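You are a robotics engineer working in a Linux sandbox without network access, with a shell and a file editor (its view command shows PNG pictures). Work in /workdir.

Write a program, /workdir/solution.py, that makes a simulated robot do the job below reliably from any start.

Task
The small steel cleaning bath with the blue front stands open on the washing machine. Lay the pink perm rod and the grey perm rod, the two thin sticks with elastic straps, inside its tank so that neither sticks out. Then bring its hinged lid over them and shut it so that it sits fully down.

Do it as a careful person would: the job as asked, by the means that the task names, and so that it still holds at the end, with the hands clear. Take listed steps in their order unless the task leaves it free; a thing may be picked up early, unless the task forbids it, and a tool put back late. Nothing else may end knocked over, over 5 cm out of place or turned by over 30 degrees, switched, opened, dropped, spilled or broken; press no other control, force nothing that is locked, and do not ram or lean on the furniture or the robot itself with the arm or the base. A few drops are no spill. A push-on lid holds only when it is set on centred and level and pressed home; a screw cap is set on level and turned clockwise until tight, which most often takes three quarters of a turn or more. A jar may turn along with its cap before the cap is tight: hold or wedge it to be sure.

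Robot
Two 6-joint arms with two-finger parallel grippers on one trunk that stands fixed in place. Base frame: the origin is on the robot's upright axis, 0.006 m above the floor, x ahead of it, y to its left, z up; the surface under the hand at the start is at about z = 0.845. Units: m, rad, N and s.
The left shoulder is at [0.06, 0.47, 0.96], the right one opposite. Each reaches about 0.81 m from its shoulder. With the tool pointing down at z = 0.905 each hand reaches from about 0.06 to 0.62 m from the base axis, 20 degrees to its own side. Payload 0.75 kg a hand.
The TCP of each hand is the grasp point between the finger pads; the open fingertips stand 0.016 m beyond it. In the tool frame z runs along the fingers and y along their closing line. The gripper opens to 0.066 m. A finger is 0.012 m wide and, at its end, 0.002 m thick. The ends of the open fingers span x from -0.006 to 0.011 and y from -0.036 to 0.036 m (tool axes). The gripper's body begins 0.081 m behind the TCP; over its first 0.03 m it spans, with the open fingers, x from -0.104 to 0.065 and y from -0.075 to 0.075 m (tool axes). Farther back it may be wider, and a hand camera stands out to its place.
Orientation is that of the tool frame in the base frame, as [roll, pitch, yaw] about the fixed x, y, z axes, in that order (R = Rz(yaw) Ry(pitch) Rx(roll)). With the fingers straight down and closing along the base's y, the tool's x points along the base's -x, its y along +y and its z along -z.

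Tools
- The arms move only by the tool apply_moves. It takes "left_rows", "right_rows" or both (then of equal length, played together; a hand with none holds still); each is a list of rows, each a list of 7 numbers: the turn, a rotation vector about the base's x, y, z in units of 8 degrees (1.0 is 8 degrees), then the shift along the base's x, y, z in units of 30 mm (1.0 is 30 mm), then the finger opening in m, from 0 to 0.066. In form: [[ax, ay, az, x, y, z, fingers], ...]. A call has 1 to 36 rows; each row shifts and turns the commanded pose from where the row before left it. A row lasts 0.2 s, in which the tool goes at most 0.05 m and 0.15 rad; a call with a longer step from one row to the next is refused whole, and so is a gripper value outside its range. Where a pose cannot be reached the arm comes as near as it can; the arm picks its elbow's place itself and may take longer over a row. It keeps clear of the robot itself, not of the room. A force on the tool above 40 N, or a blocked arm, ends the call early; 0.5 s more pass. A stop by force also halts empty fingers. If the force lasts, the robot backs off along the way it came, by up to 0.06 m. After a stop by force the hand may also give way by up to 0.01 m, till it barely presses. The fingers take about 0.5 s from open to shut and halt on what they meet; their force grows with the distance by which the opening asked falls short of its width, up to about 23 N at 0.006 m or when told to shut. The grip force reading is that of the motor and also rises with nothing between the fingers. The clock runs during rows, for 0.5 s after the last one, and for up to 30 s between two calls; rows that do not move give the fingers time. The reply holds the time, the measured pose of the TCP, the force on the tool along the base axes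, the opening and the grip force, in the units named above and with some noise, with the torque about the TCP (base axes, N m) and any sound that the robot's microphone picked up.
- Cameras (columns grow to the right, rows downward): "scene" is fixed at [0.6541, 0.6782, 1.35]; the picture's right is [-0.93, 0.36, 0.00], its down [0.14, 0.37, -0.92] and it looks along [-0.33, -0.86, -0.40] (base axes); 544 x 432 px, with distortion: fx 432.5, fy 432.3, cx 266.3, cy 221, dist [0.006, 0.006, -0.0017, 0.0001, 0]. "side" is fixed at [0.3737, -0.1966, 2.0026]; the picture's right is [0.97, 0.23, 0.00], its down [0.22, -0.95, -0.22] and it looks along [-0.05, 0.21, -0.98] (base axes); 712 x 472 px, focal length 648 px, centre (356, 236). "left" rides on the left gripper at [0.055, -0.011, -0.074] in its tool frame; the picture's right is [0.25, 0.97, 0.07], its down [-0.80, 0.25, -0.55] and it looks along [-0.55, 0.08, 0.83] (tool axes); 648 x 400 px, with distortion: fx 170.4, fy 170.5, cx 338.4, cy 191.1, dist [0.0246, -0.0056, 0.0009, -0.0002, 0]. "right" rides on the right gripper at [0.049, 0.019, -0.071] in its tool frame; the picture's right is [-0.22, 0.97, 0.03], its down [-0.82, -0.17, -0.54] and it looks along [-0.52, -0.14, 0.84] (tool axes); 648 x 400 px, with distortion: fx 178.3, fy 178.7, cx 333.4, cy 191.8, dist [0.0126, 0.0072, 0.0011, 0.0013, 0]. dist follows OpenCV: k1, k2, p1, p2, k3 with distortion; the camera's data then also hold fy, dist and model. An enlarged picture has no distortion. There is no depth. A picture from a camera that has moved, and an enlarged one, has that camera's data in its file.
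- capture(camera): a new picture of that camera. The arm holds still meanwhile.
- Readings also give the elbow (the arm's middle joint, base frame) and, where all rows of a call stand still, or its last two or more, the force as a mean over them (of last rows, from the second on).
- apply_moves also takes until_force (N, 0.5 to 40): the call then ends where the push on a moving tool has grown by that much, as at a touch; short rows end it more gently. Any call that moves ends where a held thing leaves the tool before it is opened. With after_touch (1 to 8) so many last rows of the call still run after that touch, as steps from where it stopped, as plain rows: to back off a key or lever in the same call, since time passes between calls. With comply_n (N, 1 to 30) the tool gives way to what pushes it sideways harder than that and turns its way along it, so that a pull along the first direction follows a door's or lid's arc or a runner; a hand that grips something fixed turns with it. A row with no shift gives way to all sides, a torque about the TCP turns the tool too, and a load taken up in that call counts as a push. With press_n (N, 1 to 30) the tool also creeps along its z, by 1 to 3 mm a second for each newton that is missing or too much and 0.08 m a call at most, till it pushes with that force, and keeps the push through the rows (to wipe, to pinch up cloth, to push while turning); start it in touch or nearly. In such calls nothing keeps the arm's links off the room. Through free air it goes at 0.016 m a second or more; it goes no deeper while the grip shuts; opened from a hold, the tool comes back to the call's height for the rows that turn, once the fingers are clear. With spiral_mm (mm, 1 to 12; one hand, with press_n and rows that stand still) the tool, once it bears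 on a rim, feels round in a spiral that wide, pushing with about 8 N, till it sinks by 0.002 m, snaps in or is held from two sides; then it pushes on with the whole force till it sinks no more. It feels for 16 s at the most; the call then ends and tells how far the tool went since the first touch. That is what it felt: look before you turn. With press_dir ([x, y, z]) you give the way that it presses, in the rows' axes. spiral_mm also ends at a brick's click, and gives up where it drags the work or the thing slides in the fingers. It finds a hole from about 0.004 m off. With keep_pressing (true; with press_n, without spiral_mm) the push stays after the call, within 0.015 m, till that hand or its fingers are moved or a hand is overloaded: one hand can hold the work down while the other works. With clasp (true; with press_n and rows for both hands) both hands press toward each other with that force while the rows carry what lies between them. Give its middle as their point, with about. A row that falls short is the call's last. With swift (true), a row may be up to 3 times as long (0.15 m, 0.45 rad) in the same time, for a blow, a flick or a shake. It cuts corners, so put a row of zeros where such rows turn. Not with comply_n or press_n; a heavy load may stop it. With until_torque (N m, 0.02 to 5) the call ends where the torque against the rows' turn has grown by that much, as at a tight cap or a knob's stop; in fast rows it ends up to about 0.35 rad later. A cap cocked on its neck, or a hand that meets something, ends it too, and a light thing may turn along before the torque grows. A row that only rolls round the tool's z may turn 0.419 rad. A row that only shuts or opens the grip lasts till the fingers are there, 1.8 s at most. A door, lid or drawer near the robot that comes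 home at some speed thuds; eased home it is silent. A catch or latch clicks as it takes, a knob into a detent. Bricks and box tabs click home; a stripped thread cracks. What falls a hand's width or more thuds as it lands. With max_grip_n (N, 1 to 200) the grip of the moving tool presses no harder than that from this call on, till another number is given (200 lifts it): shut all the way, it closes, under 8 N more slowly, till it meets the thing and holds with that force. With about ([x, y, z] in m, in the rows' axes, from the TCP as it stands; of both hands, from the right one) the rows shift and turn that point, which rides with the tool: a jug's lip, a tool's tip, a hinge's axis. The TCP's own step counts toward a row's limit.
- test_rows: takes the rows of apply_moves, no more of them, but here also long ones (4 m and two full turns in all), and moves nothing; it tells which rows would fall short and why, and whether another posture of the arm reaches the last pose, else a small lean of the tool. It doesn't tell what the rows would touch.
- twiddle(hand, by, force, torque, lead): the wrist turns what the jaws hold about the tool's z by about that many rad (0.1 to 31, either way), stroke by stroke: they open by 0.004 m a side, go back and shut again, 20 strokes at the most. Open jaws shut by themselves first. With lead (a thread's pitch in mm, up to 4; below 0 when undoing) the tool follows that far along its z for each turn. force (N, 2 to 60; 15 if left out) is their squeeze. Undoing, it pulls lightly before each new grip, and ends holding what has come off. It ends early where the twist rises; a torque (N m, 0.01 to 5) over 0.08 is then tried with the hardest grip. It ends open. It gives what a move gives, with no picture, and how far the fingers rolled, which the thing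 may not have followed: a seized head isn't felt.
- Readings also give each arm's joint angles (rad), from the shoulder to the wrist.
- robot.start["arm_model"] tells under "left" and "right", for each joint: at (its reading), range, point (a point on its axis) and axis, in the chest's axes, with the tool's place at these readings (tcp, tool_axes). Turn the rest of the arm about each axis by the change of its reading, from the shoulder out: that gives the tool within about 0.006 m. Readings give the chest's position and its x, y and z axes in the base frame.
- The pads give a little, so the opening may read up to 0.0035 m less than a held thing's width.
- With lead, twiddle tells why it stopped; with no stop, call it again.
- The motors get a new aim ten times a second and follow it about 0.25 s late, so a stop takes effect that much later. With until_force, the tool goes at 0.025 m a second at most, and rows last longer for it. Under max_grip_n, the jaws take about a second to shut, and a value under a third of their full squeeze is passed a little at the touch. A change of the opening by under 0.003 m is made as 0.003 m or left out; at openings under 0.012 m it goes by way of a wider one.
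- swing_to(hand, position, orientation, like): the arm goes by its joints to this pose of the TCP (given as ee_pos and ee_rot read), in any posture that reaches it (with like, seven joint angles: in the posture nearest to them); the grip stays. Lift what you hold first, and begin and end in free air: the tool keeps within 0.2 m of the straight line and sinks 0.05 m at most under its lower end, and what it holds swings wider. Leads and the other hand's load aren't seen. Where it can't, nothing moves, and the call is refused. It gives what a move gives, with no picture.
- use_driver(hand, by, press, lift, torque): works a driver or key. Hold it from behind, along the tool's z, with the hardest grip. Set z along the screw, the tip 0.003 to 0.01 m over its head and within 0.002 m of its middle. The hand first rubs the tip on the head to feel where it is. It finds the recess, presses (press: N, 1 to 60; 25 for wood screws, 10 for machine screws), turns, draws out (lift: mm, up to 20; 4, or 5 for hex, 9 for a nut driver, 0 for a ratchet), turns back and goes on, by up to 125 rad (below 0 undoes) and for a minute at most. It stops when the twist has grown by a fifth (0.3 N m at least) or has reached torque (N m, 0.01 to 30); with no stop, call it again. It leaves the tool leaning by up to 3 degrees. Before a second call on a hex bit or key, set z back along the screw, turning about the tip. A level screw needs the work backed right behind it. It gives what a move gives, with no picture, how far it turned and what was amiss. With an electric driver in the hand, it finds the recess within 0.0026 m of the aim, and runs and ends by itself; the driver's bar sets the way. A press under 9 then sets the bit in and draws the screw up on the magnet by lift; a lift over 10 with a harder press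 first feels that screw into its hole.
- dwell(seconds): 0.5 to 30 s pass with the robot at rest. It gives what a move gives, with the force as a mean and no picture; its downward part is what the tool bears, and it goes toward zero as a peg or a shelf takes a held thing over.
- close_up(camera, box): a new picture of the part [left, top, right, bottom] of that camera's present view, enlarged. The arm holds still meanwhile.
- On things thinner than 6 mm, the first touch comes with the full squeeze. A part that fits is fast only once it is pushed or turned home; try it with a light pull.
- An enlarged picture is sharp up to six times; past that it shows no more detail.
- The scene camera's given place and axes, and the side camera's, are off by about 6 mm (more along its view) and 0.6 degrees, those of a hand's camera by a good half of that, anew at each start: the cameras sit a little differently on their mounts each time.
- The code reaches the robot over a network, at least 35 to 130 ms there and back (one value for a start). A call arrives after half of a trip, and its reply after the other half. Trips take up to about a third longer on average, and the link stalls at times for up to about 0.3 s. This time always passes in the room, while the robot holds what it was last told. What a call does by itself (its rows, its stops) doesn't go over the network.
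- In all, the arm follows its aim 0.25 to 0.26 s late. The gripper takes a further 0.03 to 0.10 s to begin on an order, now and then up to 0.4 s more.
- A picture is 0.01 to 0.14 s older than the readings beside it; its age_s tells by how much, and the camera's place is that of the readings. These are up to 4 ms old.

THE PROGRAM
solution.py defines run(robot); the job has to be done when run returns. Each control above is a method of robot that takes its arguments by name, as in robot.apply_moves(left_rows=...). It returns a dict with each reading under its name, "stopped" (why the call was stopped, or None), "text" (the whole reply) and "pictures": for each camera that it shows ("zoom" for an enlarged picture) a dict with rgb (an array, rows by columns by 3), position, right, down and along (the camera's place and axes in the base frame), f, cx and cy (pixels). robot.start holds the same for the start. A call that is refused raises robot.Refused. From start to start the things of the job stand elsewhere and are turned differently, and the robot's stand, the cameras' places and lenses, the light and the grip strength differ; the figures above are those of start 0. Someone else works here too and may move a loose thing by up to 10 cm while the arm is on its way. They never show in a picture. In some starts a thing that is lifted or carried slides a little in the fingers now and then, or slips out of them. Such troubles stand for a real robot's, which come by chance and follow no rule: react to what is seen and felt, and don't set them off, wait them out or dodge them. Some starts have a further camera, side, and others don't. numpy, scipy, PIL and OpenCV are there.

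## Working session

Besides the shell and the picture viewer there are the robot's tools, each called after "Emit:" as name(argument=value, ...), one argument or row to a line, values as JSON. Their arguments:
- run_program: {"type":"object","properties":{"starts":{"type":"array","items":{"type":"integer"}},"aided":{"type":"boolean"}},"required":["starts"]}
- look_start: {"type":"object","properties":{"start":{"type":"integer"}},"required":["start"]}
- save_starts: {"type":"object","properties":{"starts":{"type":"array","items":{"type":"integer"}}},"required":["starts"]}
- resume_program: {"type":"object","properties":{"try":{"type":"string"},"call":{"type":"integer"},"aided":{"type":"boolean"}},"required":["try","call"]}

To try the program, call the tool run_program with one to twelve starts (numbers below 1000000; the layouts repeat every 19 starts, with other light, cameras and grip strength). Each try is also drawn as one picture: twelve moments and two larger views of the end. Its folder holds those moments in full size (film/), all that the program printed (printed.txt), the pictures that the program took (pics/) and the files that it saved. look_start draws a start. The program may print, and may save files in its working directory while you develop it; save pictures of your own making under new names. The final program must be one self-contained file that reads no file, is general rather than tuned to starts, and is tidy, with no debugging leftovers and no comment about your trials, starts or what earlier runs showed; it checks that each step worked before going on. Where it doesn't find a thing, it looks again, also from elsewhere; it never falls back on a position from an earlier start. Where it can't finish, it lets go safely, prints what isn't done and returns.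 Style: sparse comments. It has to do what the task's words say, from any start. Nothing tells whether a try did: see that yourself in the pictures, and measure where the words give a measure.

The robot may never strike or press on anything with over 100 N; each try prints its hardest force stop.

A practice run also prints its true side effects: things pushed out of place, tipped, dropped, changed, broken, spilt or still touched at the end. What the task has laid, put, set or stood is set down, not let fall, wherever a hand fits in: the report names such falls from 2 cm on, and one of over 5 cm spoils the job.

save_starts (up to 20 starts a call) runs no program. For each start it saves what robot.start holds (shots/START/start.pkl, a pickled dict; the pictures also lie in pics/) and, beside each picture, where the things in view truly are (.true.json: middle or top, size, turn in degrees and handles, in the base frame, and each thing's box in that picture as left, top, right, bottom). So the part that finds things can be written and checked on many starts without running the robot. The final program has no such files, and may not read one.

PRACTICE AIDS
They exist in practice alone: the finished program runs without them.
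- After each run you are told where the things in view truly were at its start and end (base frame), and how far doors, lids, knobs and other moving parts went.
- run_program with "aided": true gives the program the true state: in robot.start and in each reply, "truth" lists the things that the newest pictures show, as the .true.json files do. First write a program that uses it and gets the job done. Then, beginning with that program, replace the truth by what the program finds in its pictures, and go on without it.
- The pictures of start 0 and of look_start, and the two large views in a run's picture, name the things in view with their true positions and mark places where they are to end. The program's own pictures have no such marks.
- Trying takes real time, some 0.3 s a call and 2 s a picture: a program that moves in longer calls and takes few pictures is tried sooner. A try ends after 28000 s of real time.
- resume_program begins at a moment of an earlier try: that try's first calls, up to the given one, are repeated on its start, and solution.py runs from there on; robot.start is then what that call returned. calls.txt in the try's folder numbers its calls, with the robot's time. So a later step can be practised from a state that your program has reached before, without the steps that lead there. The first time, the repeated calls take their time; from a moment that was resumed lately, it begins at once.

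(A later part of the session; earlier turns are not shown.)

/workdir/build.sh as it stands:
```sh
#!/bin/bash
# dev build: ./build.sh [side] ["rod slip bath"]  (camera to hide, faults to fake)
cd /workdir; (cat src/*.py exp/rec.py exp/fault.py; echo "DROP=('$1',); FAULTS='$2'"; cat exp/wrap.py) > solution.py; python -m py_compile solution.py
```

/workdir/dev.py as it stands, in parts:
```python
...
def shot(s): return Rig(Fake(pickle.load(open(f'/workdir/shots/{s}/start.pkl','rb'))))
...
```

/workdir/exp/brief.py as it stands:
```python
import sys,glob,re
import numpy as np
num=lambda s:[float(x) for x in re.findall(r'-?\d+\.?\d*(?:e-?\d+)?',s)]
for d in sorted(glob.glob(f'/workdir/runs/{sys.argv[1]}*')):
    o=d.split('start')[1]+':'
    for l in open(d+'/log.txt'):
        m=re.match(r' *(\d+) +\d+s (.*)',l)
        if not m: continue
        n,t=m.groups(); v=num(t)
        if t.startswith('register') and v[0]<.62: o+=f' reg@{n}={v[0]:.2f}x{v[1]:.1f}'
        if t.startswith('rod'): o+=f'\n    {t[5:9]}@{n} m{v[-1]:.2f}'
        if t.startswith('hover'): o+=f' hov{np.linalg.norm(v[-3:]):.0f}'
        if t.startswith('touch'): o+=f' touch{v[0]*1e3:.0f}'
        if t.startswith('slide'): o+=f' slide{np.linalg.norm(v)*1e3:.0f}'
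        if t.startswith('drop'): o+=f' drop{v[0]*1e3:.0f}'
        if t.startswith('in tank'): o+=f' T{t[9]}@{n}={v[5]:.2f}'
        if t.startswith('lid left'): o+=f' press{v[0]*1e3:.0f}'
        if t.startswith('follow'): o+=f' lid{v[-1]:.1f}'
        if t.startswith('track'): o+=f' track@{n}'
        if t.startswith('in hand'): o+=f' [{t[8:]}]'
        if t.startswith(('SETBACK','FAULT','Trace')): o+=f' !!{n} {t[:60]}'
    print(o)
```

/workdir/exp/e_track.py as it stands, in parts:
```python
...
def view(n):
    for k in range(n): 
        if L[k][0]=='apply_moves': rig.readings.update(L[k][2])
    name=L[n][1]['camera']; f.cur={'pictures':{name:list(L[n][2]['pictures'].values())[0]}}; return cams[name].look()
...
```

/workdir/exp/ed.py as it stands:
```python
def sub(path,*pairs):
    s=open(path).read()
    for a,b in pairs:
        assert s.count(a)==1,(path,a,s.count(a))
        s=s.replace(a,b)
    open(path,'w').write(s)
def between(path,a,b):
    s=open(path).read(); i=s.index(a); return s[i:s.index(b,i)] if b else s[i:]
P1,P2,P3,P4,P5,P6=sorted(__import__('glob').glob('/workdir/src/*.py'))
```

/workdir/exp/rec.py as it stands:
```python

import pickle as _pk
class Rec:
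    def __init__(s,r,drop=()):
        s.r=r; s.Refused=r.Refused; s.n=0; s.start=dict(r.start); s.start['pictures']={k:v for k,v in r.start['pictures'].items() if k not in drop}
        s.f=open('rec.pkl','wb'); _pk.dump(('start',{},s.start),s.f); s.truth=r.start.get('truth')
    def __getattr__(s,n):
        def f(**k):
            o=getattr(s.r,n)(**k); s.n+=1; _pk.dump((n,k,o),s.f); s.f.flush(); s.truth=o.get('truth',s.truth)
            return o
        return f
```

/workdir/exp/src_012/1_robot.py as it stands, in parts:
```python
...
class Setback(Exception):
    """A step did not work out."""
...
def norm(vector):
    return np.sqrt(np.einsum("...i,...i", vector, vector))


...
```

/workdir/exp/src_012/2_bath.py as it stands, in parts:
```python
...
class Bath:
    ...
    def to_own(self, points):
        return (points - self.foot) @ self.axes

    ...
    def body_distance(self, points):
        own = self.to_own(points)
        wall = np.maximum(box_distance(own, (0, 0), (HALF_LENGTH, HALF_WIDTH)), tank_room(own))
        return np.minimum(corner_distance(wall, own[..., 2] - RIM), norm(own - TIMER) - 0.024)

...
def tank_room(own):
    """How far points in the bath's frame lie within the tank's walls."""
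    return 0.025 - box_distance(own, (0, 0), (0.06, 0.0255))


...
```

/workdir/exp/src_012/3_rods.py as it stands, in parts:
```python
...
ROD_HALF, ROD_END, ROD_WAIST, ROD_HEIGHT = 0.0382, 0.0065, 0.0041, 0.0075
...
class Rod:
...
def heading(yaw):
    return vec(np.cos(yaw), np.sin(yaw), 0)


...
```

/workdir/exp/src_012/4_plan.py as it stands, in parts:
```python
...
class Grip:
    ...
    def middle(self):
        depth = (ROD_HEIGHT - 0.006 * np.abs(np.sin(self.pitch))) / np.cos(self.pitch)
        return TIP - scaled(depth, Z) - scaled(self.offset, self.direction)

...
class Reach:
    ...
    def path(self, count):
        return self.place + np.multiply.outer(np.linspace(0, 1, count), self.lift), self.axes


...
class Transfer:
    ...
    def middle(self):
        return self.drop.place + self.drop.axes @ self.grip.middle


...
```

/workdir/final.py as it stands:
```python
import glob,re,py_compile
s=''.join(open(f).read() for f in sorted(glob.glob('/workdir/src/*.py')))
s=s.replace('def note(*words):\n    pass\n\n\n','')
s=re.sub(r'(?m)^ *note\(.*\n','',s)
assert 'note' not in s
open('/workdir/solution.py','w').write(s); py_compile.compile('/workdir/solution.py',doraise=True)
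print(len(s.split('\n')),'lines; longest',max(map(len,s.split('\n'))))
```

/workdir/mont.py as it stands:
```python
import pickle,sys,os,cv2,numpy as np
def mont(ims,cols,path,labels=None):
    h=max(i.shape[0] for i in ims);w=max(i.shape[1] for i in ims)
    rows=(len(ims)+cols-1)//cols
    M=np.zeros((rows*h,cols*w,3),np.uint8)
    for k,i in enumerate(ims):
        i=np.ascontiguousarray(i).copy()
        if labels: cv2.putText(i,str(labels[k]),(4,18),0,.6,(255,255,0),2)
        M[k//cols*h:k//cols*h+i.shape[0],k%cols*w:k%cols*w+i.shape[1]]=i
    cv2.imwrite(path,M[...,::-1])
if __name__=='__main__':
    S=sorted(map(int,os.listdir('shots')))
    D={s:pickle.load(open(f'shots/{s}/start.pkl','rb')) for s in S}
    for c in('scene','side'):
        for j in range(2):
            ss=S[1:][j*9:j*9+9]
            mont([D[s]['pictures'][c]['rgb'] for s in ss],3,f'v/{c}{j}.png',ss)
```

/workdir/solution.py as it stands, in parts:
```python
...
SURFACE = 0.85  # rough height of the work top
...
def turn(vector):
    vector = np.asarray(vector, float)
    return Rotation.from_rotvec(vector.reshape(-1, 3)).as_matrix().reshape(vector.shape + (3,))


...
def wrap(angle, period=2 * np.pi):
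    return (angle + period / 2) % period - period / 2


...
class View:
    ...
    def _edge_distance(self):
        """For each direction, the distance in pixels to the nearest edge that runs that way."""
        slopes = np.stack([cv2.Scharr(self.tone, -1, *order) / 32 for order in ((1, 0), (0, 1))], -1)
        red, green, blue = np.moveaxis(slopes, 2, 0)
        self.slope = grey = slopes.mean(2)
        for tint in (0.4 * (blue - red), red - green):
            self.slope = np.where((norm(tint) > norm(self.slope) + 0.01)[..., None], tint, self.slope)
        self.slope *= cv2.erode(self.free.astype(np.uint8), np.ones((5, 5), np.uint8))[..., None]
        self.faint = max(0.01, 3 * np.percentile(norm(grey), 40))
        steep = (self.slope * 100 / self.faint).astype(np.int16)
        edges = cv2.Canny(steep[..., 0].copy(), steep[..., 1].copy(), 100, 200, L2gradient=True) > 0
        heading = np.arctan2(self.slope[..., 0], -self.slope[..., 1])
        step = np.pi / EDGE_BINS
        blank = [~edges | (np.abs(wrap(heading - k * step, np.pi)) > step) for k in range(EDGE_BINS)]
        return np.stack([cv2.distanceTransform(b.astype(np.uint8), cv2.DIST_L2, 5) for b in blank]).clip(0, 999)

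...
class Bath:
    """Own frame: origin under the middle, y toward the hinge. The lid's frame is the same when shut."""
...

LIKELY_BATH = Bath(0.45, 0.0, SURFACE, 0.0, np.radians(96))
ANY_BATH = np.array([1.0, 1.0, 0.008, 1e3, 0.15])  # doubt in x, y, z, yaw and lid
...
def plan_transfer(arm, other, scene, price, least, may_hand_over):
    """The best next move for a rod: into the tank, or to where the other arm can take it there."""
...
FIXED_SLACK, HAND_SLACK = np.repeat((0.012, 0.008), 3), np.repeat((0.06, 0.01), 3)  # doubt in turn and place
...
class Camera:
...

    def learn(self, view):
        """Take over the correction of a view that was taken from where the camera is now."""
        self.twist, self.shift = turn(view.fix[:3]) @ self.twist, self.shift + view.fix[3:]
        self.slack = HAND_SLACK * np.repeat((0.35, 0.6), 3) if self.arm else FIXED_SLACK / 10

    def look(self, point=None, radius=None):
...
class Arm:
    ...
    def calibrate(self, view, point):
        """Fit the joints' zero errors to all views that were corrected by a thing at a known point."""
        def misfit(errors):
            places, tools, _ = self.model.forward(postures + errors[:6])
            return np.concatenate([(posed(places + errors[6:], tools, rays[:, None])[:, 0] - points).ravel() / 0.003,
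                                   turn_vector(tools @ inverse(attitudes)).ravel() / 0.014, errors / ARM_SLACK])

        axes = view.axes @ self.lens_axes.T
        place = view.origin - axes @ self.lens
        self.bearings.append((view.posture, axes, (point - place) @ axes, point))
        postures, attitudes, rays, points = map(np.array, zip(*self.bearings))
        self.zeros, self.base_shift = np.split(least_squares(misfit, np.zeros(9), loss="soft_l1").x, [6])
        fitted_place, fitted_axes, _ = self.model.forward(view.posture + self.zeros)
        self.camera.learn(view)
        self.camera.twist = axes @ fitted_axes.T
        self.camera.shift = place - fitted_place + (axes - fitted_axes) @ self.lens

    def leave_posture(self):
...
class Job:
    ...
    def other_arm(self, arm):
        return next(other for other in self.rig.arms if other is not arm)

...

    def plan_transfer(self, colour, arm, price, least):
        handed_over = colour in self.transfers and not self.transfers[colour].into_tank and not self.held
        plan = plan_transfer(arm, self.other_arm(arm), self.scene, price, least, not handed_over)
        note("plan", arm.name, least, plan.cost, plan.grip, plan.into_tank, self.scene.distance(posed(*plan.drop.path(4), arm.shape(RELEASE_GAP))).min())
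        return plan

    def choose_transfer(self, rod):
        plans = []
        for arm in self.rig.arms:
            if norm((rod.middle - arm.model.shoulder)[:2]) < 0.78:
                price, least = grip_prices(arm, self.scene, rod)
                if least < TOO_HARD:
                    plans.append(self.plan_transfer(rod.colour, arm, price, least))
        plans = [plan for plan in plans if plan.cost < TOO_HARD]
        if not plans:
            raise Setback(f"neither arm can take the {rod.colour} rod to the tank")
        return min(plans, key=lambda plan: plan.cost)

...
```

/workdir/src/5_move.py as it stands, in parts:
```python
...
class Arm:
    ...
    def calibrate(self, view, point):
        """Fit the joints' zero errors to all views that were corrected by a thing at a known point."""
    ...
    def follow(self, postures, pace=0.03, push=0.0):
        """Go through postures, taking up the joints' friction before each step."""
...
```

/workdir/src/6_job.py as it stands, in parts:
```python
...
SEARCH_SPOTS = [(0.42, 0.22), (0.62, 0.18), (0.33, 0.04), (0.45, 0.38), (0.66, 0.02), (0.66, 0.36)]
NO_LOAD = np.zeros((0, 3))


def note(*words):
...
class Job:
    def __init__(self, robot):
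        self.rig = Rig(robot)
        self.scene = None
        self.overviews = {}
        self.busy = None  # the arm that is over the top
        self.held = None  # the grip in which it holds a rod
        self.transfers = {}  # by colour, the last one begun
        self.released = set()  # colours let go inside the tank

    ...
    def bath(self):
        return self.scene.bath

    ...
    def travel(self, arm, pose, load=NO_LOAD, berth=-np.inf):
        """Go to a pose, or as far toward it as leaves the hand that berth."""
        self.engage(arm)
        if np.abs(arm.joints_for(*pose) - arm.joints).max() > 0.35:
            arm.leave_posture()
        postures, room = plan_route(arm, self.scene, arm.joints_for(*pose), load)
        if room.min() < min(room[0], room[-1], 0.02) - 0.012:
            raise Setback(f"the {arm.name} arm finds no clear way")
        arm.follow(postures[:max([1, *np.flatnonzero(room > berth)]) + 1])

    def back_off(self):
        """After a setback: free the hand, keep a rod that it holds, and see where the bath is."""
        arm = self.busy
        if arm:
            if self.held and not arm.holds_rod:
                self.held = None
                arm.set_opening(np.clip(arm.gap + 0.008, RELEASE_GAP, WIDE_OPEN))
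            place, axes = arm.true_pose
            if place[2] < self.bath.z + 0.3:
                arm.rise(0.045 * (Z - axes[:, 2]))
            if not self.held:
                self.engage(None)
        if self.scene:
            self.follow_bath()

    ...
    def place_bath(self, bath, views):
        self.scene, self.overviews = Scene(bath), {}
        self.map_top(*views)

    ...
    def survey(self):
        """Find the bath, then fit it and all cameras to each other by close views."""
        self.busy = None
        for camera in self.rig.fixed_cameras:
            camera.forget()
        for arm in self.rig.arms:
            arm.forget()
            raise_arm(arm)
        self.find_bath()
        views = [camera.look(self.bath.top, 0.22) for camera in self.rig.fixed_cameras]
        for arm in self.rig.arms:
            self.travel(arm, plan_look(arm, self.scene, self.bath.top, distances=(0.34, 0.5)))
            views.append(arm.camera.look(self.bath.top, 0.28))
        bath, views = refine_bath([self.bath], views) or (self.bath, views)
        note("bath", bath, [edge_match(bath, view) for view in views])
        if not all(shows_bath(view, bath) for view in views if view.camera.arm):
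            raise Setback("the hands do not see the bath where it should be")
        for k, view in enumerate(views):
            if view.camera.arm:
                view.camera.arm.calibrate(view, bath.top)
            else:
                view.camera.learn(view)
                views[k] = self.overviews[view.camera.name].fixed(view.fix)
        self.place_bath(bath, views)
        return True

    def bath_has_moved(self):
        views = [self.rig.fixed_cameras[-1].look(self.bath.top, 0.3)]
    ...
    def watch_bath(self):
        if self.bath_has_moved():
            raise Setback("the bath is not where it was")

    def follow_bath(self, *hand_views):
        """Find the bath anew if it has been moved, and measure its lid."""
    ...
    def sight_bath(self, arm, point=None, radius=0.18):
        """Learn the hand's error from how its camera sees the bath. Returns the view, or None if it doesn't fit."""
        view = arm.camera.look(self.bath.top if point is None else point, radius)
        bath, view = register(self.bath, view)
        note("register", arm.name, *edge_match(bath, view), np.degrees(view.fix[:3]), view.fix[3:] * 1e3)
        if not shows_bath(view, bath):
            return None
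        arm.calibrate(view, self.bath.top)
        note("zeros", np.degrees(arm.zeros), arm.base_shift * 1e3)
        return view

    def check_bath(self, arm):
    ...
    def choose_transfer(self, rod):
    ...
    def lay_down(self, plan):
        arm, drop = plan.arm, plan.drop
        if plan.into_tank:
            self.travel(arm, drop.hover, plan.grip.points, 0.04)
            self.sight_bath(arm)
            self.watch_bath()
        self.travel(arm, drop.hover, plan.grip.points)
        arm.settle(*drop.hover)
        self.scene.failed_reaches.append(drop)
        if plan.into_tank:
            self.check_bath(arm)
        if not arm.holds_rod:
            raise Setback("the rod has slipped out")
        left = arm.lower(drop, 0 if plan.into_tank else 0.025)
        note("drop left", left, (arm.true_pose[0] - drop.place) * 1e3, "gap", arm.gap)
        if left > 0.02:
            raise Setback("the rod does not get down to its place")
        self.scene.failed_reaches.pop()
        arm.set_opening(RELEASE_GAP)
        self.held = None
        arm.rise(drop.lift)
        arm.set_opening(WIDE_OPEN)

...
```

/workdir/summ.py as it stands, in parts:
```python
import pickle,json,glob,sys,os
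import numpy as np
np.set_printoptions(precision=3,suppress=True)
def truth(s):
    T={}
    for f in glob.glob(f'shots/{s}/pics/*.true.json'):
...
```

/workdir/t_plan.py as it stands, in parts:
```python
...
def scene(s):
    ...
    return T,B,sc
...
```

View /workdir/v/a.png

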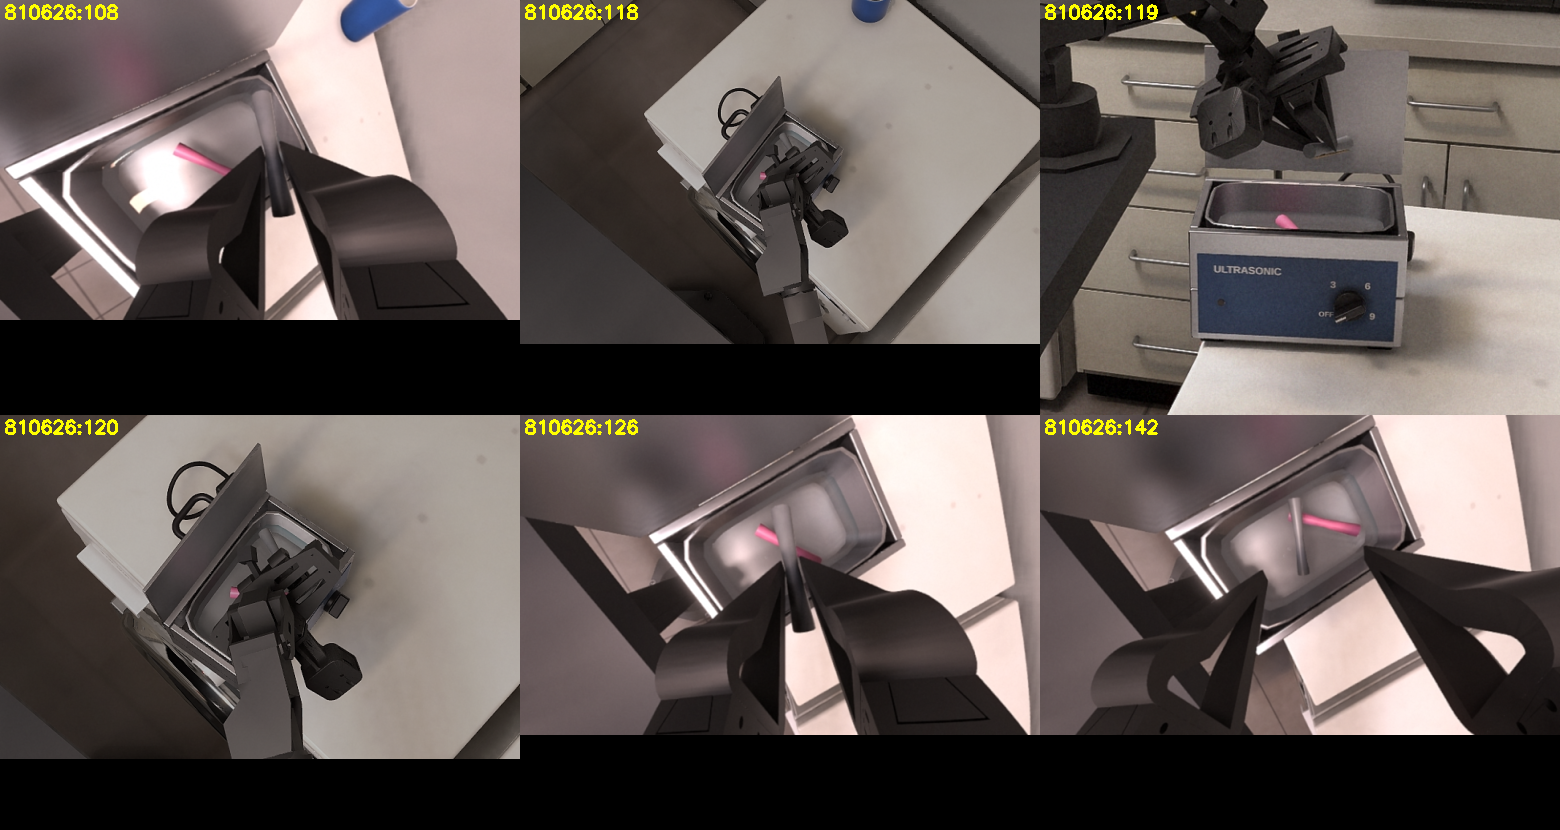

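```bash
cd /workdir && python - <<'E'
exec(open('/workdir/exp/ed.py').read())
sub(P6,('''        """Go to a pose, or as far toward it as leaves the hand that berth."""
''','''        """Go to a pose, or as far toward it as leaves the hand that berth. Look at the bath before getting near it."""
'''),
('''        arm.follow(postures[:max([1, *np.flatnonzero(room > berth)]) + 1])
''','''        pause, end = (max([0, *np.flatnonzero(room > least)]) for least in (WIDE_BERTH, berth))
        if pause:
            arm.follow(postures[:pause + 1])
        if end > pause:
            self.watch_bath()
            arm.follow(postures[pause:end + 1])
'''),
('''NO_LOAD = np.zeros((0, 3))
''','''NO_LOAD = np.zeros((0, 3))
NARROW_BERTH, WIDE_BERTH = 0.04, 0.1
'''),
('''            self.travel(arm, drop.hover, plan.grip.points, 0.04)
            self.sight_bath(arm)
            self.watch_bath()
''','''            self.travel(arm, drop.hover, plan.grip.points, NARROW_BERTH)
            self.sight_bath(arm)
'''),
('''            return None
        arm.calibrate(view, self.bath.top)
''','''            return None
        if norm(view.fix / view.slack) > 2.5:
            self.watch_bath()
        arm.calibrate(view, self.bath.top)
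'''))
E
grep -n "travel(" src/6_job.py
```

```text
55:    def travel(self, arm, pose, load=NO_LOAD, berth=-np.inf):
135:            self.travel(arm, plan_look(arm, self.scene, self.bath.top, distances=(0.34, 0.5)))
210:            self.travel(arm, plan_look(arm, self.scene, spot, distances=(0.42, 0.55)))
227:        self.travel(arm, plan_look(arm, self.scene, rod.middle, earlier))
268:            self.travel(arm, plan_look(arm, self.scene, spot, eyes, (0.24, 0.45)))
310:        self.travel(arm, grasp.hover)
350:            self.travel(arm, drop.hover, plan.grip.points, NARROW_BERTH)
352:        self.travel(arm, drop.hover, plan.grip.points)
410:        self.travel(arm, plan_look(arm, self.scene, self.bath.top))
413:        self.travel(arm, poses[0])
427:            self.travel(arm, plan_look(arm, self.scene, self.bath.top + 0.01 * Z, [self.bath.top + Z]))
```

```bash
cd /workdir && python - <<'E'
exec(open('/workdir/exp/ed.py').read())
sub(P6,('''        self.scene = None
''','''        self.scene = None
        self.surveyed = False
'''),
('''        self.place_bath(bath, views)
        return True
''','''        self.place_bath(bath, views)
        self.surveyed = True
        return True
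'''),
('''        if self.bath_has_moved():
            raise Setback("the bath''','''        if self.surveyed and self.bath_has_moved():
            raise Setback("the bath'''),
('''        if self.scene:
            self.follow_bath()''','''        if self.surveyed:
            self.follow_bath()'''))
E
./build.sh "" "bath slide"
```

```text
(no output)
```

Emit:
run_program(
  starts=[187933,90294,667374,117287],
)

```text
start 187933: the program ran to its end; ended at 456 s after 219 calls; force stops 0; side effects: none; picture: runs/016_start187933/film.png
truly, at the start (base frame, m): perm rod middle [0.503, -0.12, 0.856], turned -157.0 degrees; ultrasonic bath middle [0.535, 0.034, 0.91], turned -120.0 degrees; perm rod middle [0.412, 0.283, 0.856], turned 151.0 degrees; ultrasonic bath lid middle [0.601, -0.004, 1.046], turned to 100.0 degrees (shut 0.0, open 100.0); ultrasonic bath timer middle [0.444, 0.03, 0.904], turned to 0.0 degrees (shut 0.0, open 240.0); tumble dryer water tank middle [0.382, -0.416, 0.767], slid to 0.0 (shut 0.0, open 0.2); tumble dryer program dial middle [0.314, -0.605, 0.775], turned to -0.0 degrees (shut 0.0, open 315.0); washer program dial middle [0.285, 0.034, 0.775], turned to -0.0 degrees (shut 0.0, open 315.0); washer soap drawer middle [0.362, 0.221, 0.768], slid to 0.0 (shut 0.0, open 0.2)
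truly, at the end (base frame, m): perm rod middle [0.531, 0.027, 0.941], turned -109.0 degrees; ultrasonic bath middle [0.535, 0.034, 0.91], turned -120.0 degrees; perm rod middle [0.578, 0.027, 0.941], turned 61.0 degrees; ultrasonic bath lid middle [0.531, 0.036, 0.976], turned to -0.0 degrees (shut 0.0, open 100.0)
truly, parts that move: ultrasonic bath lid turns from 0 (shut) to 100 (open) degrees: 100 at the start, -0 to 100 on the way, -0 at the end; ultrasonic bath timer turns from 0 (shut) to 240 (open) degrees: 0 at the start, 0 to 0 on the way, 0 at the end; tumble dryer water tank slides from 0 (shut) to 200 (open) mm: 0 at the start, 0 to 0 on the way, 0 at the end; tumble dryer program dial turns from 0 (shut) to 315 (open) degrees: -0 at the start, -0 to -0 on the way, -0 at the end; washer program dial turns from 0 (shut) to 315 (open) degrees: -0 at the start, -0 to -0 on the way, -0 at the end; washer soap drawer slides from 0 (shut) to 200 (open) mm: 0 at the start, 0 to 0 on the way, 0 at the end; washer power button slides from 0 (shut) to 2 (open) mm: -0 at the start, -0 to -0 on the way, -0 at the end; washer start button slides from 0 (shut) to 2 (open) mm: -0 at the start, -0 to -0 on the way, -0 at the end
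Setback: the bath is not where it was
Setback: the bath is not where it was
Both rods lie in the tank and the lid is shut.

start 90294: the program ran to its end; ended at 424 s after 212 calls; force stops 0; side effects: none; picture: runs/016_start90294/film.png
truly, at the start (base frame, m): perm rod middle [0.46, 0.25, 0.863], turned -81.0 degrees; ultrasonic bath middle [0.387, 0.02, 0.917], turned -133.0 degrees; perm rod middle [0.394, -0.228, 0.863], turned -1.0 degrees; ultrasonic bath lid middle [0.443, -0.033, 1.053], turned to 100.0 degrees (shut 0.0, open 100.0); tumble dryer water tank middle [0.328, -0.421, 0.774], slid to 0.0 (shut 0.0, open 0.2); tumble dryer program dial middle [0.247, -0.605, 0.782], turned to -0.0 degrees (shut 0.0, open 315.0)
truly, at the end (base frame, m): perm rod middle [0.43, 0.036, 0.945], turned 52.0 degrees; ultrasonic bath middle [0.387, 0.02, 0.917], turned -133.0 degrees; perm rod middle [0.394, 0.015, 0.95], turned -33.0 degrees; ultrasonic bath lid middle [0.384, 0.023, 0.982], turned to -0.0 degrees (shut 0.0, open 100.0)
truly, parts that move: ultrasonic bath lid turns from 0 (shut) to 100 (open) degrees: 100 at the start, -0 to 100 on the way, -0 at the end; tumble dryer water tank slides from 0 (shut) to 200 (open) mm: 0 at the start, 0 to 0 on the way, 0 at the end; tumble dryer program dial turns from 0 (shut) to 315 (open) degrees: -0 at the start, -0 to -0 on the way, -0 at the end; ultrasonic bath timer turns from 0 (shut) to 240 (open) degrees: 0 at the start, 0 to 0 on the way, 0 at the end; washer soap drawer slides from 0 (shut) to 200 (open) mm: 0 at the start, 0 to 0 on the way, 0 at the end; washer program dial turns from 0 (shut) to 315 (open) degrees: -0 at the start, -0 to -0 on the way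, -0 at the end; washer power button slides from 0 (shut) to 2 (open) mm: -0 at the start, -0 to -0 on the way, -0 at the end; washer start button slides from 0 (shut) to 2 (open) mm: -0 at the start, -0 to -0 on the way, -0 at the end
Setback: the bath is not where it was
Setback: the bath is not where it was
Both rods lie in the tank and the lid is shut.

start 667374: the program ran to its end; ended at 462 s after 220 calls; force stops 0; side effects: none; picture: runs/016_start667374/film.png
truly, at the start (base frame, m): perm rod middle [0.522, 0.178, 0.859], turned -100.0 degrees; ultrasonic bath middle [0.367, 0.087, 0.912], turned 14.0 degrees; perm rod middle [0.368, -0.129, 0.859], turned -1.0 degrees; ultrasonic bath lid middle [0.35, 0.159, 1.049], turned to 97.4 degrees (shut 0.0, open 100.0); ultrasonic bath cord middle [0.41, 0.216, 0.892]; ultrasonic bath timer middle [0.434, 0.025, 0.906], turned to 0.0 degrees (shut 0.0, open 240.0); ultrasonic bath plug middle [0.479, 0.18, 0.87], turned -93.0 degrees; tumble dryer water tank middle [0.321, -0.417, 0.77], slid to 0.0 (shut 0.0, open 0.2); tumble dryer program dial middle [0.245, -0.603, 0.778], turned to -0.0 degrees (shut 0.0, open 315.0); washer program dial middle [0.244, 0.037, 0.778], turned to -0.0 degrees (shut 0.0, open 315.0); washer soap drawer middle [0.329, 0.221, 0.771], slid to 0.0 (shut 0.0, open 0.2)
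truly, at the end (base frame, m): perm rod middle [0.382, 0.088, 0.94], turned -36.0 degrees; ultrasonic bath middle [0.367, 0.087, 0.912], turned 14.0 degrees; perm rod middle [0.349, 0.108, 0.945], turned 18.0 degrees; ultrasonic bath lid middle [0.368, 0.084, 0.978], turned to -0.0 degrees (shut 0.0, open 100.0)
truly, parts that move: ultrasonic bath lid turns from 0 (shut) to 100 (open) degrees: 97.4 at the start, -0 to 97.4 on the way, -0 at the end; ultrasonic bath timer turns from 0 (shut) to 240 (open) degrees: 0 at the start, 0 to 0 on the way, 0 at the end; tumble dryer water tank slides from 0 (shut) to 200 (open) mm: 0 at the start, 0 to 0 on the way, 0 at the end; tumble dryer program dial turns from 0 (shut) to 315 (open) degrees: -0 at the start, -0 to -0 on the way, -0 at the end; washer program dial turns from 0 (shut) to 315 (open) degrees: -0 at the start, -0 to -0 on the way, -0 at the end; washer soap drawer slides from 0 (shut) to 200 (open) mm: 0 at the start, 0 to 0 on the way, 0 at the end; washer power button slides from 0 (shut) to 2 (open) mm: -0 at the start, -0 to -0 on the way, -0 at the end; washer start button slides from 0 (shut) to 2 (open) mm: -0 at the start, -0 to -0 on the way, -0 at the end
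Setback: the bath is not where it was
Setback: the bath is not where it was
Both rods lie in the tank and the lid is shut.

start 117287: the program ran to its end; ended at 398 s after 200 calls; force stops 0; side effects: none; picture: runs/016_start117287/film.png
truly, at the start (base frame, m): perm rod middle [0.536, 0.158, 0.852], turned 132.0 degrees; ultrasonic bath middle [0.374, 0.015, 0.906], turned 73.0 degrees; perm rod middle [0.577, -0.134, 0.852], turned -84.0 degrees; ultrasonic bath lid middle [0.303, 0.036, 1.042], turned to 97.7 degrees (shut 0.0, open 100.0); ultrasonic bath cord middle [0.276, 0.156, 0.863]; ultrasonic bath plug middle [0.371, 0.147, 0.864], turned -96.0 degrees; ultrasonic bath timer middle [0.461, 0.041, 0.899], turned to 0.0 degrees (shut 0.0, open 240.0); washer program dial middle [0.288, 0.079, 0.771], turned to -0.0 degrees (shut 0.0, open 315.0); washer power button middle [0.282, -0.076, 0.755], slid to -0.0 (shut 0.0, open 0.002); washer start button middle [0.273, -0.181, 0.755], slid to -0.0 (shut 0.0, open 0.002)
truly, at the end (base frame, m): perm rod middle [0.386, 0.029, 0.931], turned 24.0 degrees; ultrasonic bath middle [0.374, 0.015, 0.906], turned 73.0 degrees; perm rod middle [0.369, 0.02, 0.94], turned -49.0 degrees; ultrasonic bath lid middle [0.378, 0.014, 0.971], turned to -0.0 degrees (shut 0.0, open 100.0)
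truly, parts that move: ultrasonic bath lid turns from 0 (shut) to 100 (open) degrees: 97.7 at the start, -0 to 97.7 on the way, -0 at the end; ultrasonic bath timer turns from 0 (shut) to 240 (open) degrees: 0 at the start, 0 to 0 on the way, 0 at the end; washer program dial turns from 0 (shut) to 315 (open) degrees: -0 at the start, -0 to -0 on the way, -0 at the end; washer power button slides from 0 (shut) to 2 (open) mm: -0 at the start, -0 to -0 on the way, -0 at the end; washer start button slides from 0 (shut) to 2 (open) mm: -0 at the start, -0 to -0 on the way, -0 at the end; washer soap drawer slides from 0 (shut) to 200 (open) mm: 0 at the start, 0 to 0 on the way, 0 at the end; tumble dryer water tank slides from 0 (shut) to 200 (open) mm: 0 at the start, 0 to 0 on the way, 0 at the end
Setback: the bath is not where it was
Setback: the bath is not where it was
Both rods lie in the tank and the lid is shut.
```

```bash
cd /workdir && python exp/brief.py 016 | cut -c1-420; cat t_plan.py; cat dev.py | head -40
```

```text
117287:
    pink@23 m0.87 !!23 FAULT slide <off -1 pitch 22> <off -7 pitch 33> hov7 touch-5 drop-0 Tp@66=0.81
    grey@72 m0.76 !!72 FAULT bath plan [-0.028  0.037  0.   ] <bath [0.348 0.051 0. !!72 FAULT slide <off -3 pitch 20> <off -9 pitch 9> hov5 track@76 !!76 SETBACK the bath is not where it was track@82 lid98.2
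    grey@91 m0.75 !!91 FAULT slide <off -8 pitch 20> <off 2 pitch 34> hov6 touch-9 drop1 Tg@134=0.53 Tp@135=0.59 !!135 FAULT bath lid [ 0.042 -0.004  0.   ] <bath [0.418 0.011 0.8 track@138 !!138 SETBACK the bath is not where it was track@140 lid98.2 lid46.8 press-1 lid0.1
187933:
    pink@27 m0.91 !!27 FAULT slide <off 0 pitch 30> <off -5 pitch 40> hov5 touch3 slide10 drop-2 Tp@75=0.85
    grey@81 m0.80 !!81 FAULT bath plan [ 0.021 -0.022  0.   ] <bath [0.558 0.016 0. !!81 FAULT slide <off 9 pitch 10> <off 15 pitch -1> track@83 !!83 SETBACK the bath is not where it was track@89 lid100.4 reg@100=0.61x1.8
    grey@102 m0.84 !!102 FAULT slide <off -2 pitch -7> <off 3 pitch 1> hov6 touch-5 drop1 Tg@148=0.45 Tp@149=0.71 !!149 FAULT bath lid [0.038 0.046 0.   ] <bath [0.575 0.084 0.85 ] track@152 !!152 SETBACK the bath is not where it was track@158 lid100.5 lid43.8 press3 lid0.0
667374:
    pink@30 m0.87 !!30 FAULT slide <off -27 pitch -29> <off -31 pitch -39> hov7 hov1 touch1 slide10 track@60 drop0 Tp@79=0.83
    grey@88 m0.86 !!88 FAULT bath plan [-0.018 -0.004  0.   ] <bath [0.356 0.082 0. !!88 FAULT slide <off 1 pitch -18> <off 11 pitch -26> track@90 !!90 SETBACK the bath is not where it was track@96 lid97.9
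    grey@108 m0.84 !!108 FAULT slide <off -0 pitch -18> <off -10 pitch -24> hov11 hov5 touch5 drop0 Tg@152=0.58 Tp@153=0.56 !!153 FAULT bath lid [-0.037 -0.01   0.   ] <bath [0.337 0.076 0.8 track@156 !!156 SETBACK the bath is not where it was track@158 lid97.9 lid48.2 press-5 lid0.0
90294:
    pink@18 m0.88 !!18 FAULT slide <off 0 pitch 0> <off -6 pitch 11> hov5 touch-6 drop-3 Tp@63=0.81
    grey@72 m0.63 !!72 FAULT bath plan [0.015 0.056 0.   ] <bath [0.406 0.077 0.856 !!72 FAULT slide <off 0 pitch 25> <off -6 pitch 34> hov4 track@75 !!75 SETBACK the bath is not where it was track@81 lid100.4
    grey@92 m0.65 !!92 FAULT slide <off -0 pitch 16> <off 9 pitch 9> hov3 touch-4 drop-1 Tg@136=0.33 Tg@136=0.31 Tg@136=0.22 Tg@136=0.19 Tg@139=0.31 Tg@139=0.26 Tg@139=0.31 Tg@139=0.25 Tg@139=0.20 Tg@142=0.46 Tp@143=0.54 !!143 FAULT bath lid [-0.012  0.057  0.   ] <bath [0.379 0.077 0.8 track@144 !!144 SETBACK the bath is not where it was track@150 lid100.4 lid48.5 press-5 lid0.1
from dev import *
import dev
def scene(s):
    T=truth(s); B=tb(T); G=grid(np.arange(.15,.8,.008),np.arange(-.4,.4,.008),[B.z+ROD_HEIGHT])
    w=[t for t in T if t['name']=='washer program dial']
    off=((G-w[0]['pivot'])@w[0]['axis']<0) if w else G[:,0]<.3
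    sc=Scene(B); sc.unfit=cloud(G[off|(B.body_distance(G+.1*Z)<.0)|(tank_room(B.to_own(G))>0)])
    return T,B,sc
def room(sc,P):
    d=sc.distance(posed(*P.drop.path(4),P.arm.shape(RELEASE_GAP))).min(-1)*1e3
    return f'{d.min():.0f}/{d[-1]:.0f}'
def free(s):
    T,B,sc=scene(s); out=f'{s} bath {B.x:.2f} {B.y:.2f} {np.degrees(B.yaw):.0f} lid {np.degrees(B.lid):.0f}'; t=time.time()
    for a in shot(s).arms:
        P=plan_into_tank(a,sc,lambda g:g.cost)
        out+=f' | {a.name[0]} {P.cost:.1f} o{P.grip.offset*1e3:.0f} p{np.degrees(P.grip.pitch):.0f} room {room(sc,P)} z{(P.middle[2]-B.z)*1e3:.0f} tilt{np.degrees(np.arcsin((P.drop.axes@P.grip.direction)[2])):.0f} rod{(B.body_distance(posed(*P.drop.path(6),P.grip.points)).min()-ROD_END)*1e3:.0f} str{a.model.strain(a.joints_for(*P.drop.path(2))).max():.1f}'
    return out+f' {time.time()-t:.0f}s'
def one(s):
    T,B,sc=scene(s); out=f'{s}'; t=time.time()
    J=Job(shot(s).robot); J.scene=sc
    for r in sorted([t for t in T if t['name']=='perm rod'],key=lambda t:t['centre'][1]):
        rod=Rod('p',np.array(r['centre']),np.radians(r['yaw']))
        try: P=J.choose_transfer(rod)
        except Setback as e: out+=f' | {e}'; continue
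        c,y,l=plan_grasp(P.arm,sc,rod,P.grip); g=reach_for(P.grip,rod.middle,y,l); d=sc.distance(posed(*g.path(2),P.arm.shape(GRASP_GAP))).min(-1)*1e3
        out+=f' | {P.arm.name[0]} {P.cost:.1f} o{P.grip.offset*1e3:.0f} p{np.degrees(P.grip.pitch):.0f} grasp {c:.1f} lean{np.degrees(l):.0f} {d[0]:.0f}/{d[1]:.0f} drop {room(sc,P)}'+('' if P.into_tank else f' RELAY {P.drop.place[:2].round(2)}')
    return out+f' {time.time()-t:.0f}s'
if __name__=='__main__':
    from multiprocessing import Pool
    for o in Pool(2).imap(globals()[sys.argv[1]],sys.argv[2:] or [s for s in range(19) if s!=17]): print(o)
import time,sys,glob
exec(''.join(open(f).read() for f in sorted(glob.glob('/workdir/src/*.py'))))
from summ import *
from mont import mont
def tb(T):
    b=[t for t in T if t['name']=='ultrasonic bath'][0]; l=[t for t in T if t['name']=='ultrasonic bath lid'][0]
    return Bath(*b['centre'][:2],b['centre'][2]-.0612,np.radians(b['yaw']),np.radians(l['now']))
def load(d):
    f=open(glob.glob(f'/workdir/runs/{d}')[0]+'/rec.pkl','rb'); L=[]
    while True:
        try: L.append(pickle.load(f))
        except EOFError: return L
def rgb(v): return np.clip(np.exp(v.tone)-12,0,255).astype('u1')
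def draw(v,b=None,rods=(),pts=None):
    im=rgb(v).copy()
    if b is not None:
        P,S,seen=b.edges_in(v)
        for p in P[seen]: cv2.circle(im,tuple(np.rint(p).astype(int)),1,(0,255,0),-1)
    for r in rods:
        for p in v.project(r.points): cv2.circle(im,tuple(np.rint(p).astype(int)),1,(255,255,0),-1)
    if pts is not None:
        for p in v.project(pts): cv2.circle(im,tuple(np.rint(p).astype(int)),1,(255,0,0),-1)
    return im
def rectv(v,o,a,b,ra,rb,res=.0004,g=.02):
    A=np.arange(*ra,res);B=np.arange(*rb,res)
    im=cv2.remap(rgb(v),v.project(o+A[None,:,None]*a+B[:,None,None]*b).astype('f4'),None,cv2.INTER_CUBIC);o2=im.copy()
    for t in np.arange(-.4,.4,g):
        i=int(round((t-ra[0])/res));j=int(round((t-rb[0])/res));col=(255,0,0) if abs(t)<1e-6 else (0,255,0)
        cv2.line(o2,(i,0),(i,9999),col);cv2.line(o2,(0,j),(9999,j),col)
    return cv2.addWeighted(im,.8,o2,.2,0)
class Fake:
    def __init__(s,st): s.start=st
    def capture(s,camera): return s.start
def shot(s): return Rig(Fake(pickle.load(open(f'/workdir/shots/{s}/start.pkl','rb'))))
def fat(a,edges=False):
    if isinstance(a,list): return [fat(x,edges) for x in a]
    if isinstance(a,dict) and 'cls' in a: a=dict(a); return globals()[a.pop('cls')](**a)
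    if isinstance(a,dict) and 'view' in a:
        v=View.__new__(View); v.__dict__.update(a); v.tone=np.log(a['rgb'].astype('f4')+12); v.free=np.unpackbits(a['free'])[:a['rgb'][...,0].size].reshape(a['rgb'].shape[:2])>0
        if edges: v.edge_distance=v._edge_distance()
```

```bash
cd /workdir && cat > exp/e_moved.py <<'E'
import sys; sys.path.insert(0,'/workdir')
from t_plan import *
def go(s):
    T,B,sc=scene(s); rng=np.random.default_rng(s); J=Job(shot(s).robot); J.scene=sc; out=[]
    w=[t for t in T if t['name']=='washer program dial']
    for r in [t for t in T if t['name']=='perm rod']:
        k=0
        while k<3:
            rod=Rod('p',np.array(r['centre'])+rng.uniform(.05,.1)*heading(rng.uniform(0,6.28)),np.radians(r['yaw'])+rng.normal()*.4)
            d=B.body_distance(rod.points).min()-ROD_END
            if d<.008 or tank_room(B.to_own(rod.middle))>0 or (w and (rod.middle-w[0]['pivot'])@w[0]['axis']<.04): continue
            k+=1
            try: c=J.choose_transfer(rod).cost
            except Setback: c=99
            out.append((s,round(d*1e3),round(c,1),rod.middle[:2].round(2).tolist()))
    return out
if __name__=='__main__':
    from multiprocessing import Pool
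    R=sum(Pool(2).map(go,[s for s in range(19) if s!=17]),[])
    print(len(R)); 
    for r in sorted(R,key=lambda r:r[1]):
        if r[2]>9 or r[1]<45: print(*r)
E
export OMP_NUM_THREADS=1 OPENBLAS_NUM_THREADS=1; time timeout 1500 python exp/e_moved.py
```

```text
108
7 12 1.3 [0.4, 0.17]
14 12 1.0 [0.46, -0.14]
15 14 0.9 [0.47, 0.27]
12 16 1.2 [0.45, 0.24]
1 31 4.5 [0.4, -0.12]
18 31 5.8 [0.51, 0.11]
11 35 0.9 [0.37, -0.17]
7 36 1.4 [0.39, 0.17]
15 38 0.7 [0.35, 0.28]
0 41 4.4 [0.53, 0.08]
8 42 3.4 [0.51, -0.14]
10 153 99 [0.7, -0.17]
real	7m18.573s
user	11m25.120s
sys	1m44.766s
```

Emit:
look_start(
  start=17,
)

```text
start 17: the simulator could not run this start; take another
```

```bash
cd /workdir && python - <<'E'
exec(open('/workdir/exp/ed.py').read())
sub(P5,('''    def learn(self, view):
        """Take over the correction of a view that was taken from where the camera is now."""
        self.twist, self.shift = turn(view.fix[:3]) @ self.twist, self.shift + view.fix[3:]
        self.slack = HAND_SLACK * np.repeat((0.35, 0.6), 3) if self.arm else FIXED_SLACK / 10
''','''    def correct(self, twist, shift):
        self.twist, self.shift = twist, shift
        self.slack = HAND_SLACK * np.repeat((0.35, 0.6), 3) if self.arm else FIXED_SLACK / 10

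    def learn(self, view):
        """Take over the correction of a view that was taken from where the camera is now."""
        self.correct(turn(view.fix[:3]) @ self.twist, self.shift + view.fix[3:])
'''),
('''        self.camera.learn(view)
        self.camera.twist = axes @ fitted_axes.T
        self.camera.shift = place - fitted_place + (axes - fitted_axes) @ self.lens
''','''        self.camera.correct(axes @ fitted_axes.T, place - fitted_place + (axes - fitted_axes) @ self.lens)
'''))
sub(P2,('heading = np.arctan2(self.slope','course = np.arctan2(self.slope'),('wrap(heading - k * step','wrap(course - k * step'),
 ('LIKELY_BATH = Bath(0.45, 0.0, SURFACE, 0.0, np.radians(96))','LIKELY_BATH = Bath(0.45, 0.0, SURFACE, 0.0, np.radians(96))  # the middle of the search'))
old=between(P6,'        plan = plan_transfer(arm, self.other_arm','\n    def choose_transfer')
sub(P6,(old,'        return plan_transfer(arm, self.other_arm(arm), self.scene, price, least, not handed_over)\n'))
s=open(P6).read().replace('def plan_transfer(self, colour','def next_transfer(self, colour').replace('self.plan_transfer(','self.next_transfer('); open(P6,'w').write(s)
E
python final.py && python - <<'E'
import ast,collections,re
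src=open('/workdir/solution.py').read(); T=ast.parse(src)
cnt=collections.Counter(re.findall(r'[A-Za-z_]\w*',src))
defs=set()
for n in ast.walk(T):
    if isinstance(n,(ast.FunctionDef,ast.ClassDef)): defs.add(n.name)
    if isinstance(n,ast.Attribute) and isinstance(n.ctx,ast.Store): defs.add(n.attr)
for n in T.body:
    for m in ast.walk(n) if isinstance(n,ast.Assign) else []:
        if isinstance(m,ast.Name) and isinstance(m.ctx,ast.Store): defs.add(m.id)
loads={n.id for n in ast.walk(T) if isinstance(n,ast.Name) and isinstance(n.ctx,ast.Load)}|{n.attr for n in ast.walk(T) if isinstance(n,ast.Attribute) and isinstance(n.ctx,ast.Load)}
print('unused',sorted(defs-loads))
for f in ast.walk(T):
    if isinstance(f,ast.FunctionDef):
        st={n.id for n in ast.walk(f) if isinstance(n,ast.Name) and isinstance(n.ctx,ast.Store)}|{a.arg for a in f.args.args}
        ld={n.id for n in ast.walk(f) if isinstance(n,ast.Name) and isinstance(n.ctx,ast.Load)}
        if st-ld-{'_','self'}: print(f.name,st-ld-{'_','self'})
for i,l in enumerate(src.split('\n'),1):
    if len(l)>120: print(i,len(l),l.strip()[:150])
print([l.strip() for l in src.split('\n') if re.search(r'open\(|pickle|truth|print\(',l)])
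E
```

```text
1749 lines; longest 128
unused ['_', '__init__', 'run']
190 122 return self.forward(joints + [0.0025 * senses[0], 0.037 * span * (senses[1] - 1), 0.004 * senses[2], 0, 0, 0])[:2]
464 122 return np.concatenate([((view.project(trial.to_base(trial.own_edges(view.origin)[0])) - pixels) * normals).sum(-1)
541 124 """The bath and corrected views that fit best near a guess, or the first one turned about; None if nothing fits well."""
569 128 for view in views for lid in (bath.lid, 0) for guess in search_bath(view, replace(bath, lid=lid), 0.14)]
726 122 weights = [(np.eye(3) - np.outer(sighting.ray, sighting.ray))[:2, :2] / sighting.doubt ** 2 for sighting in sightings]
885 126 repeats = sum(np.exp(-(norm(reach.place - failed.place) / 0.03) ** 2 - (norm((reach.axes - failed.axes) @ Z) / 0.35) ** 2)
888 127 return (3 * crowding(room.min(0), 0.008, 0.026) + 2 * crowding(room[-1], 0.016, 0.04) + crowding(palm_height, 0.015, 0.035)
898 123 return 1.5 * brushed.max((0, -1)) + 0.05 * brushed.sum((0, -1)) + 5 * np.clip(1 - between.min(-1) / 0.012, 0, 1.5) ** 2
927 123 return grip, reach_for(grip, spot, bath.yaw + yaw, lean, tilt, slant, TANK_HOVER), 5 * tilt ** 2 + 0.2 * slant ** 2
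989 125 costs = (12 * norm(shifts) + 10 * snag ** 2 + 3 * brush.mean(0) + crowding(scene.distance(hand).min((0, -1)), 0.0, 0.012)
1001 122 joints = start + steps * (goal - start) + 8 * steps * (1 - steps) * (early * (1 - steps) ** 2 + late * steps ** 2)
1037 123 + 2 * (1 + sight[:, 2]) + 0.1 * joints[:, 5] ** 2 + 2 * (numbers[3] - distances[0]) + norm(bath_aside) ** 2
1070 122 minimise(cost, [side, (0.07, 0.12), (-1.4, 1.4), (-1.4, 1.4), (-np.pi, np.pi), (-0.7, 0.7), (-0.7, 0.7)], size=30)
1082 125 ARM_SLACK = np.array([0.02, 0.01, 0.01, 0.05, 0.035, 0.06, 0.012, 0.012, 0.006])  # in the joints' zeros and the base's place
1241 122 rows += [[*(spin / count / TURN_UNIT).tolist(), *(shift / count / SHIFT_UNIT).tolist(), self.opening]] * count
1471 122 return evidence(found, refitted) > max(evidence(stayed, fitted), 0) + 0.15 and found.shift_from(self.bath) > 0.008
['print("Setback:", setback)', 'print(f"The {colour} rod was let go inside the tank. It can\'t be made out there, but lies nowhere else.")', 'print("Not done: the hands are not clear.")', 'print(f"Not done: the {colour} rod is not in the tank.")', 'print("Both rods lie in the tank and the lid is shut." if shut else "Not done: the lid is not fully shut.")']
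```

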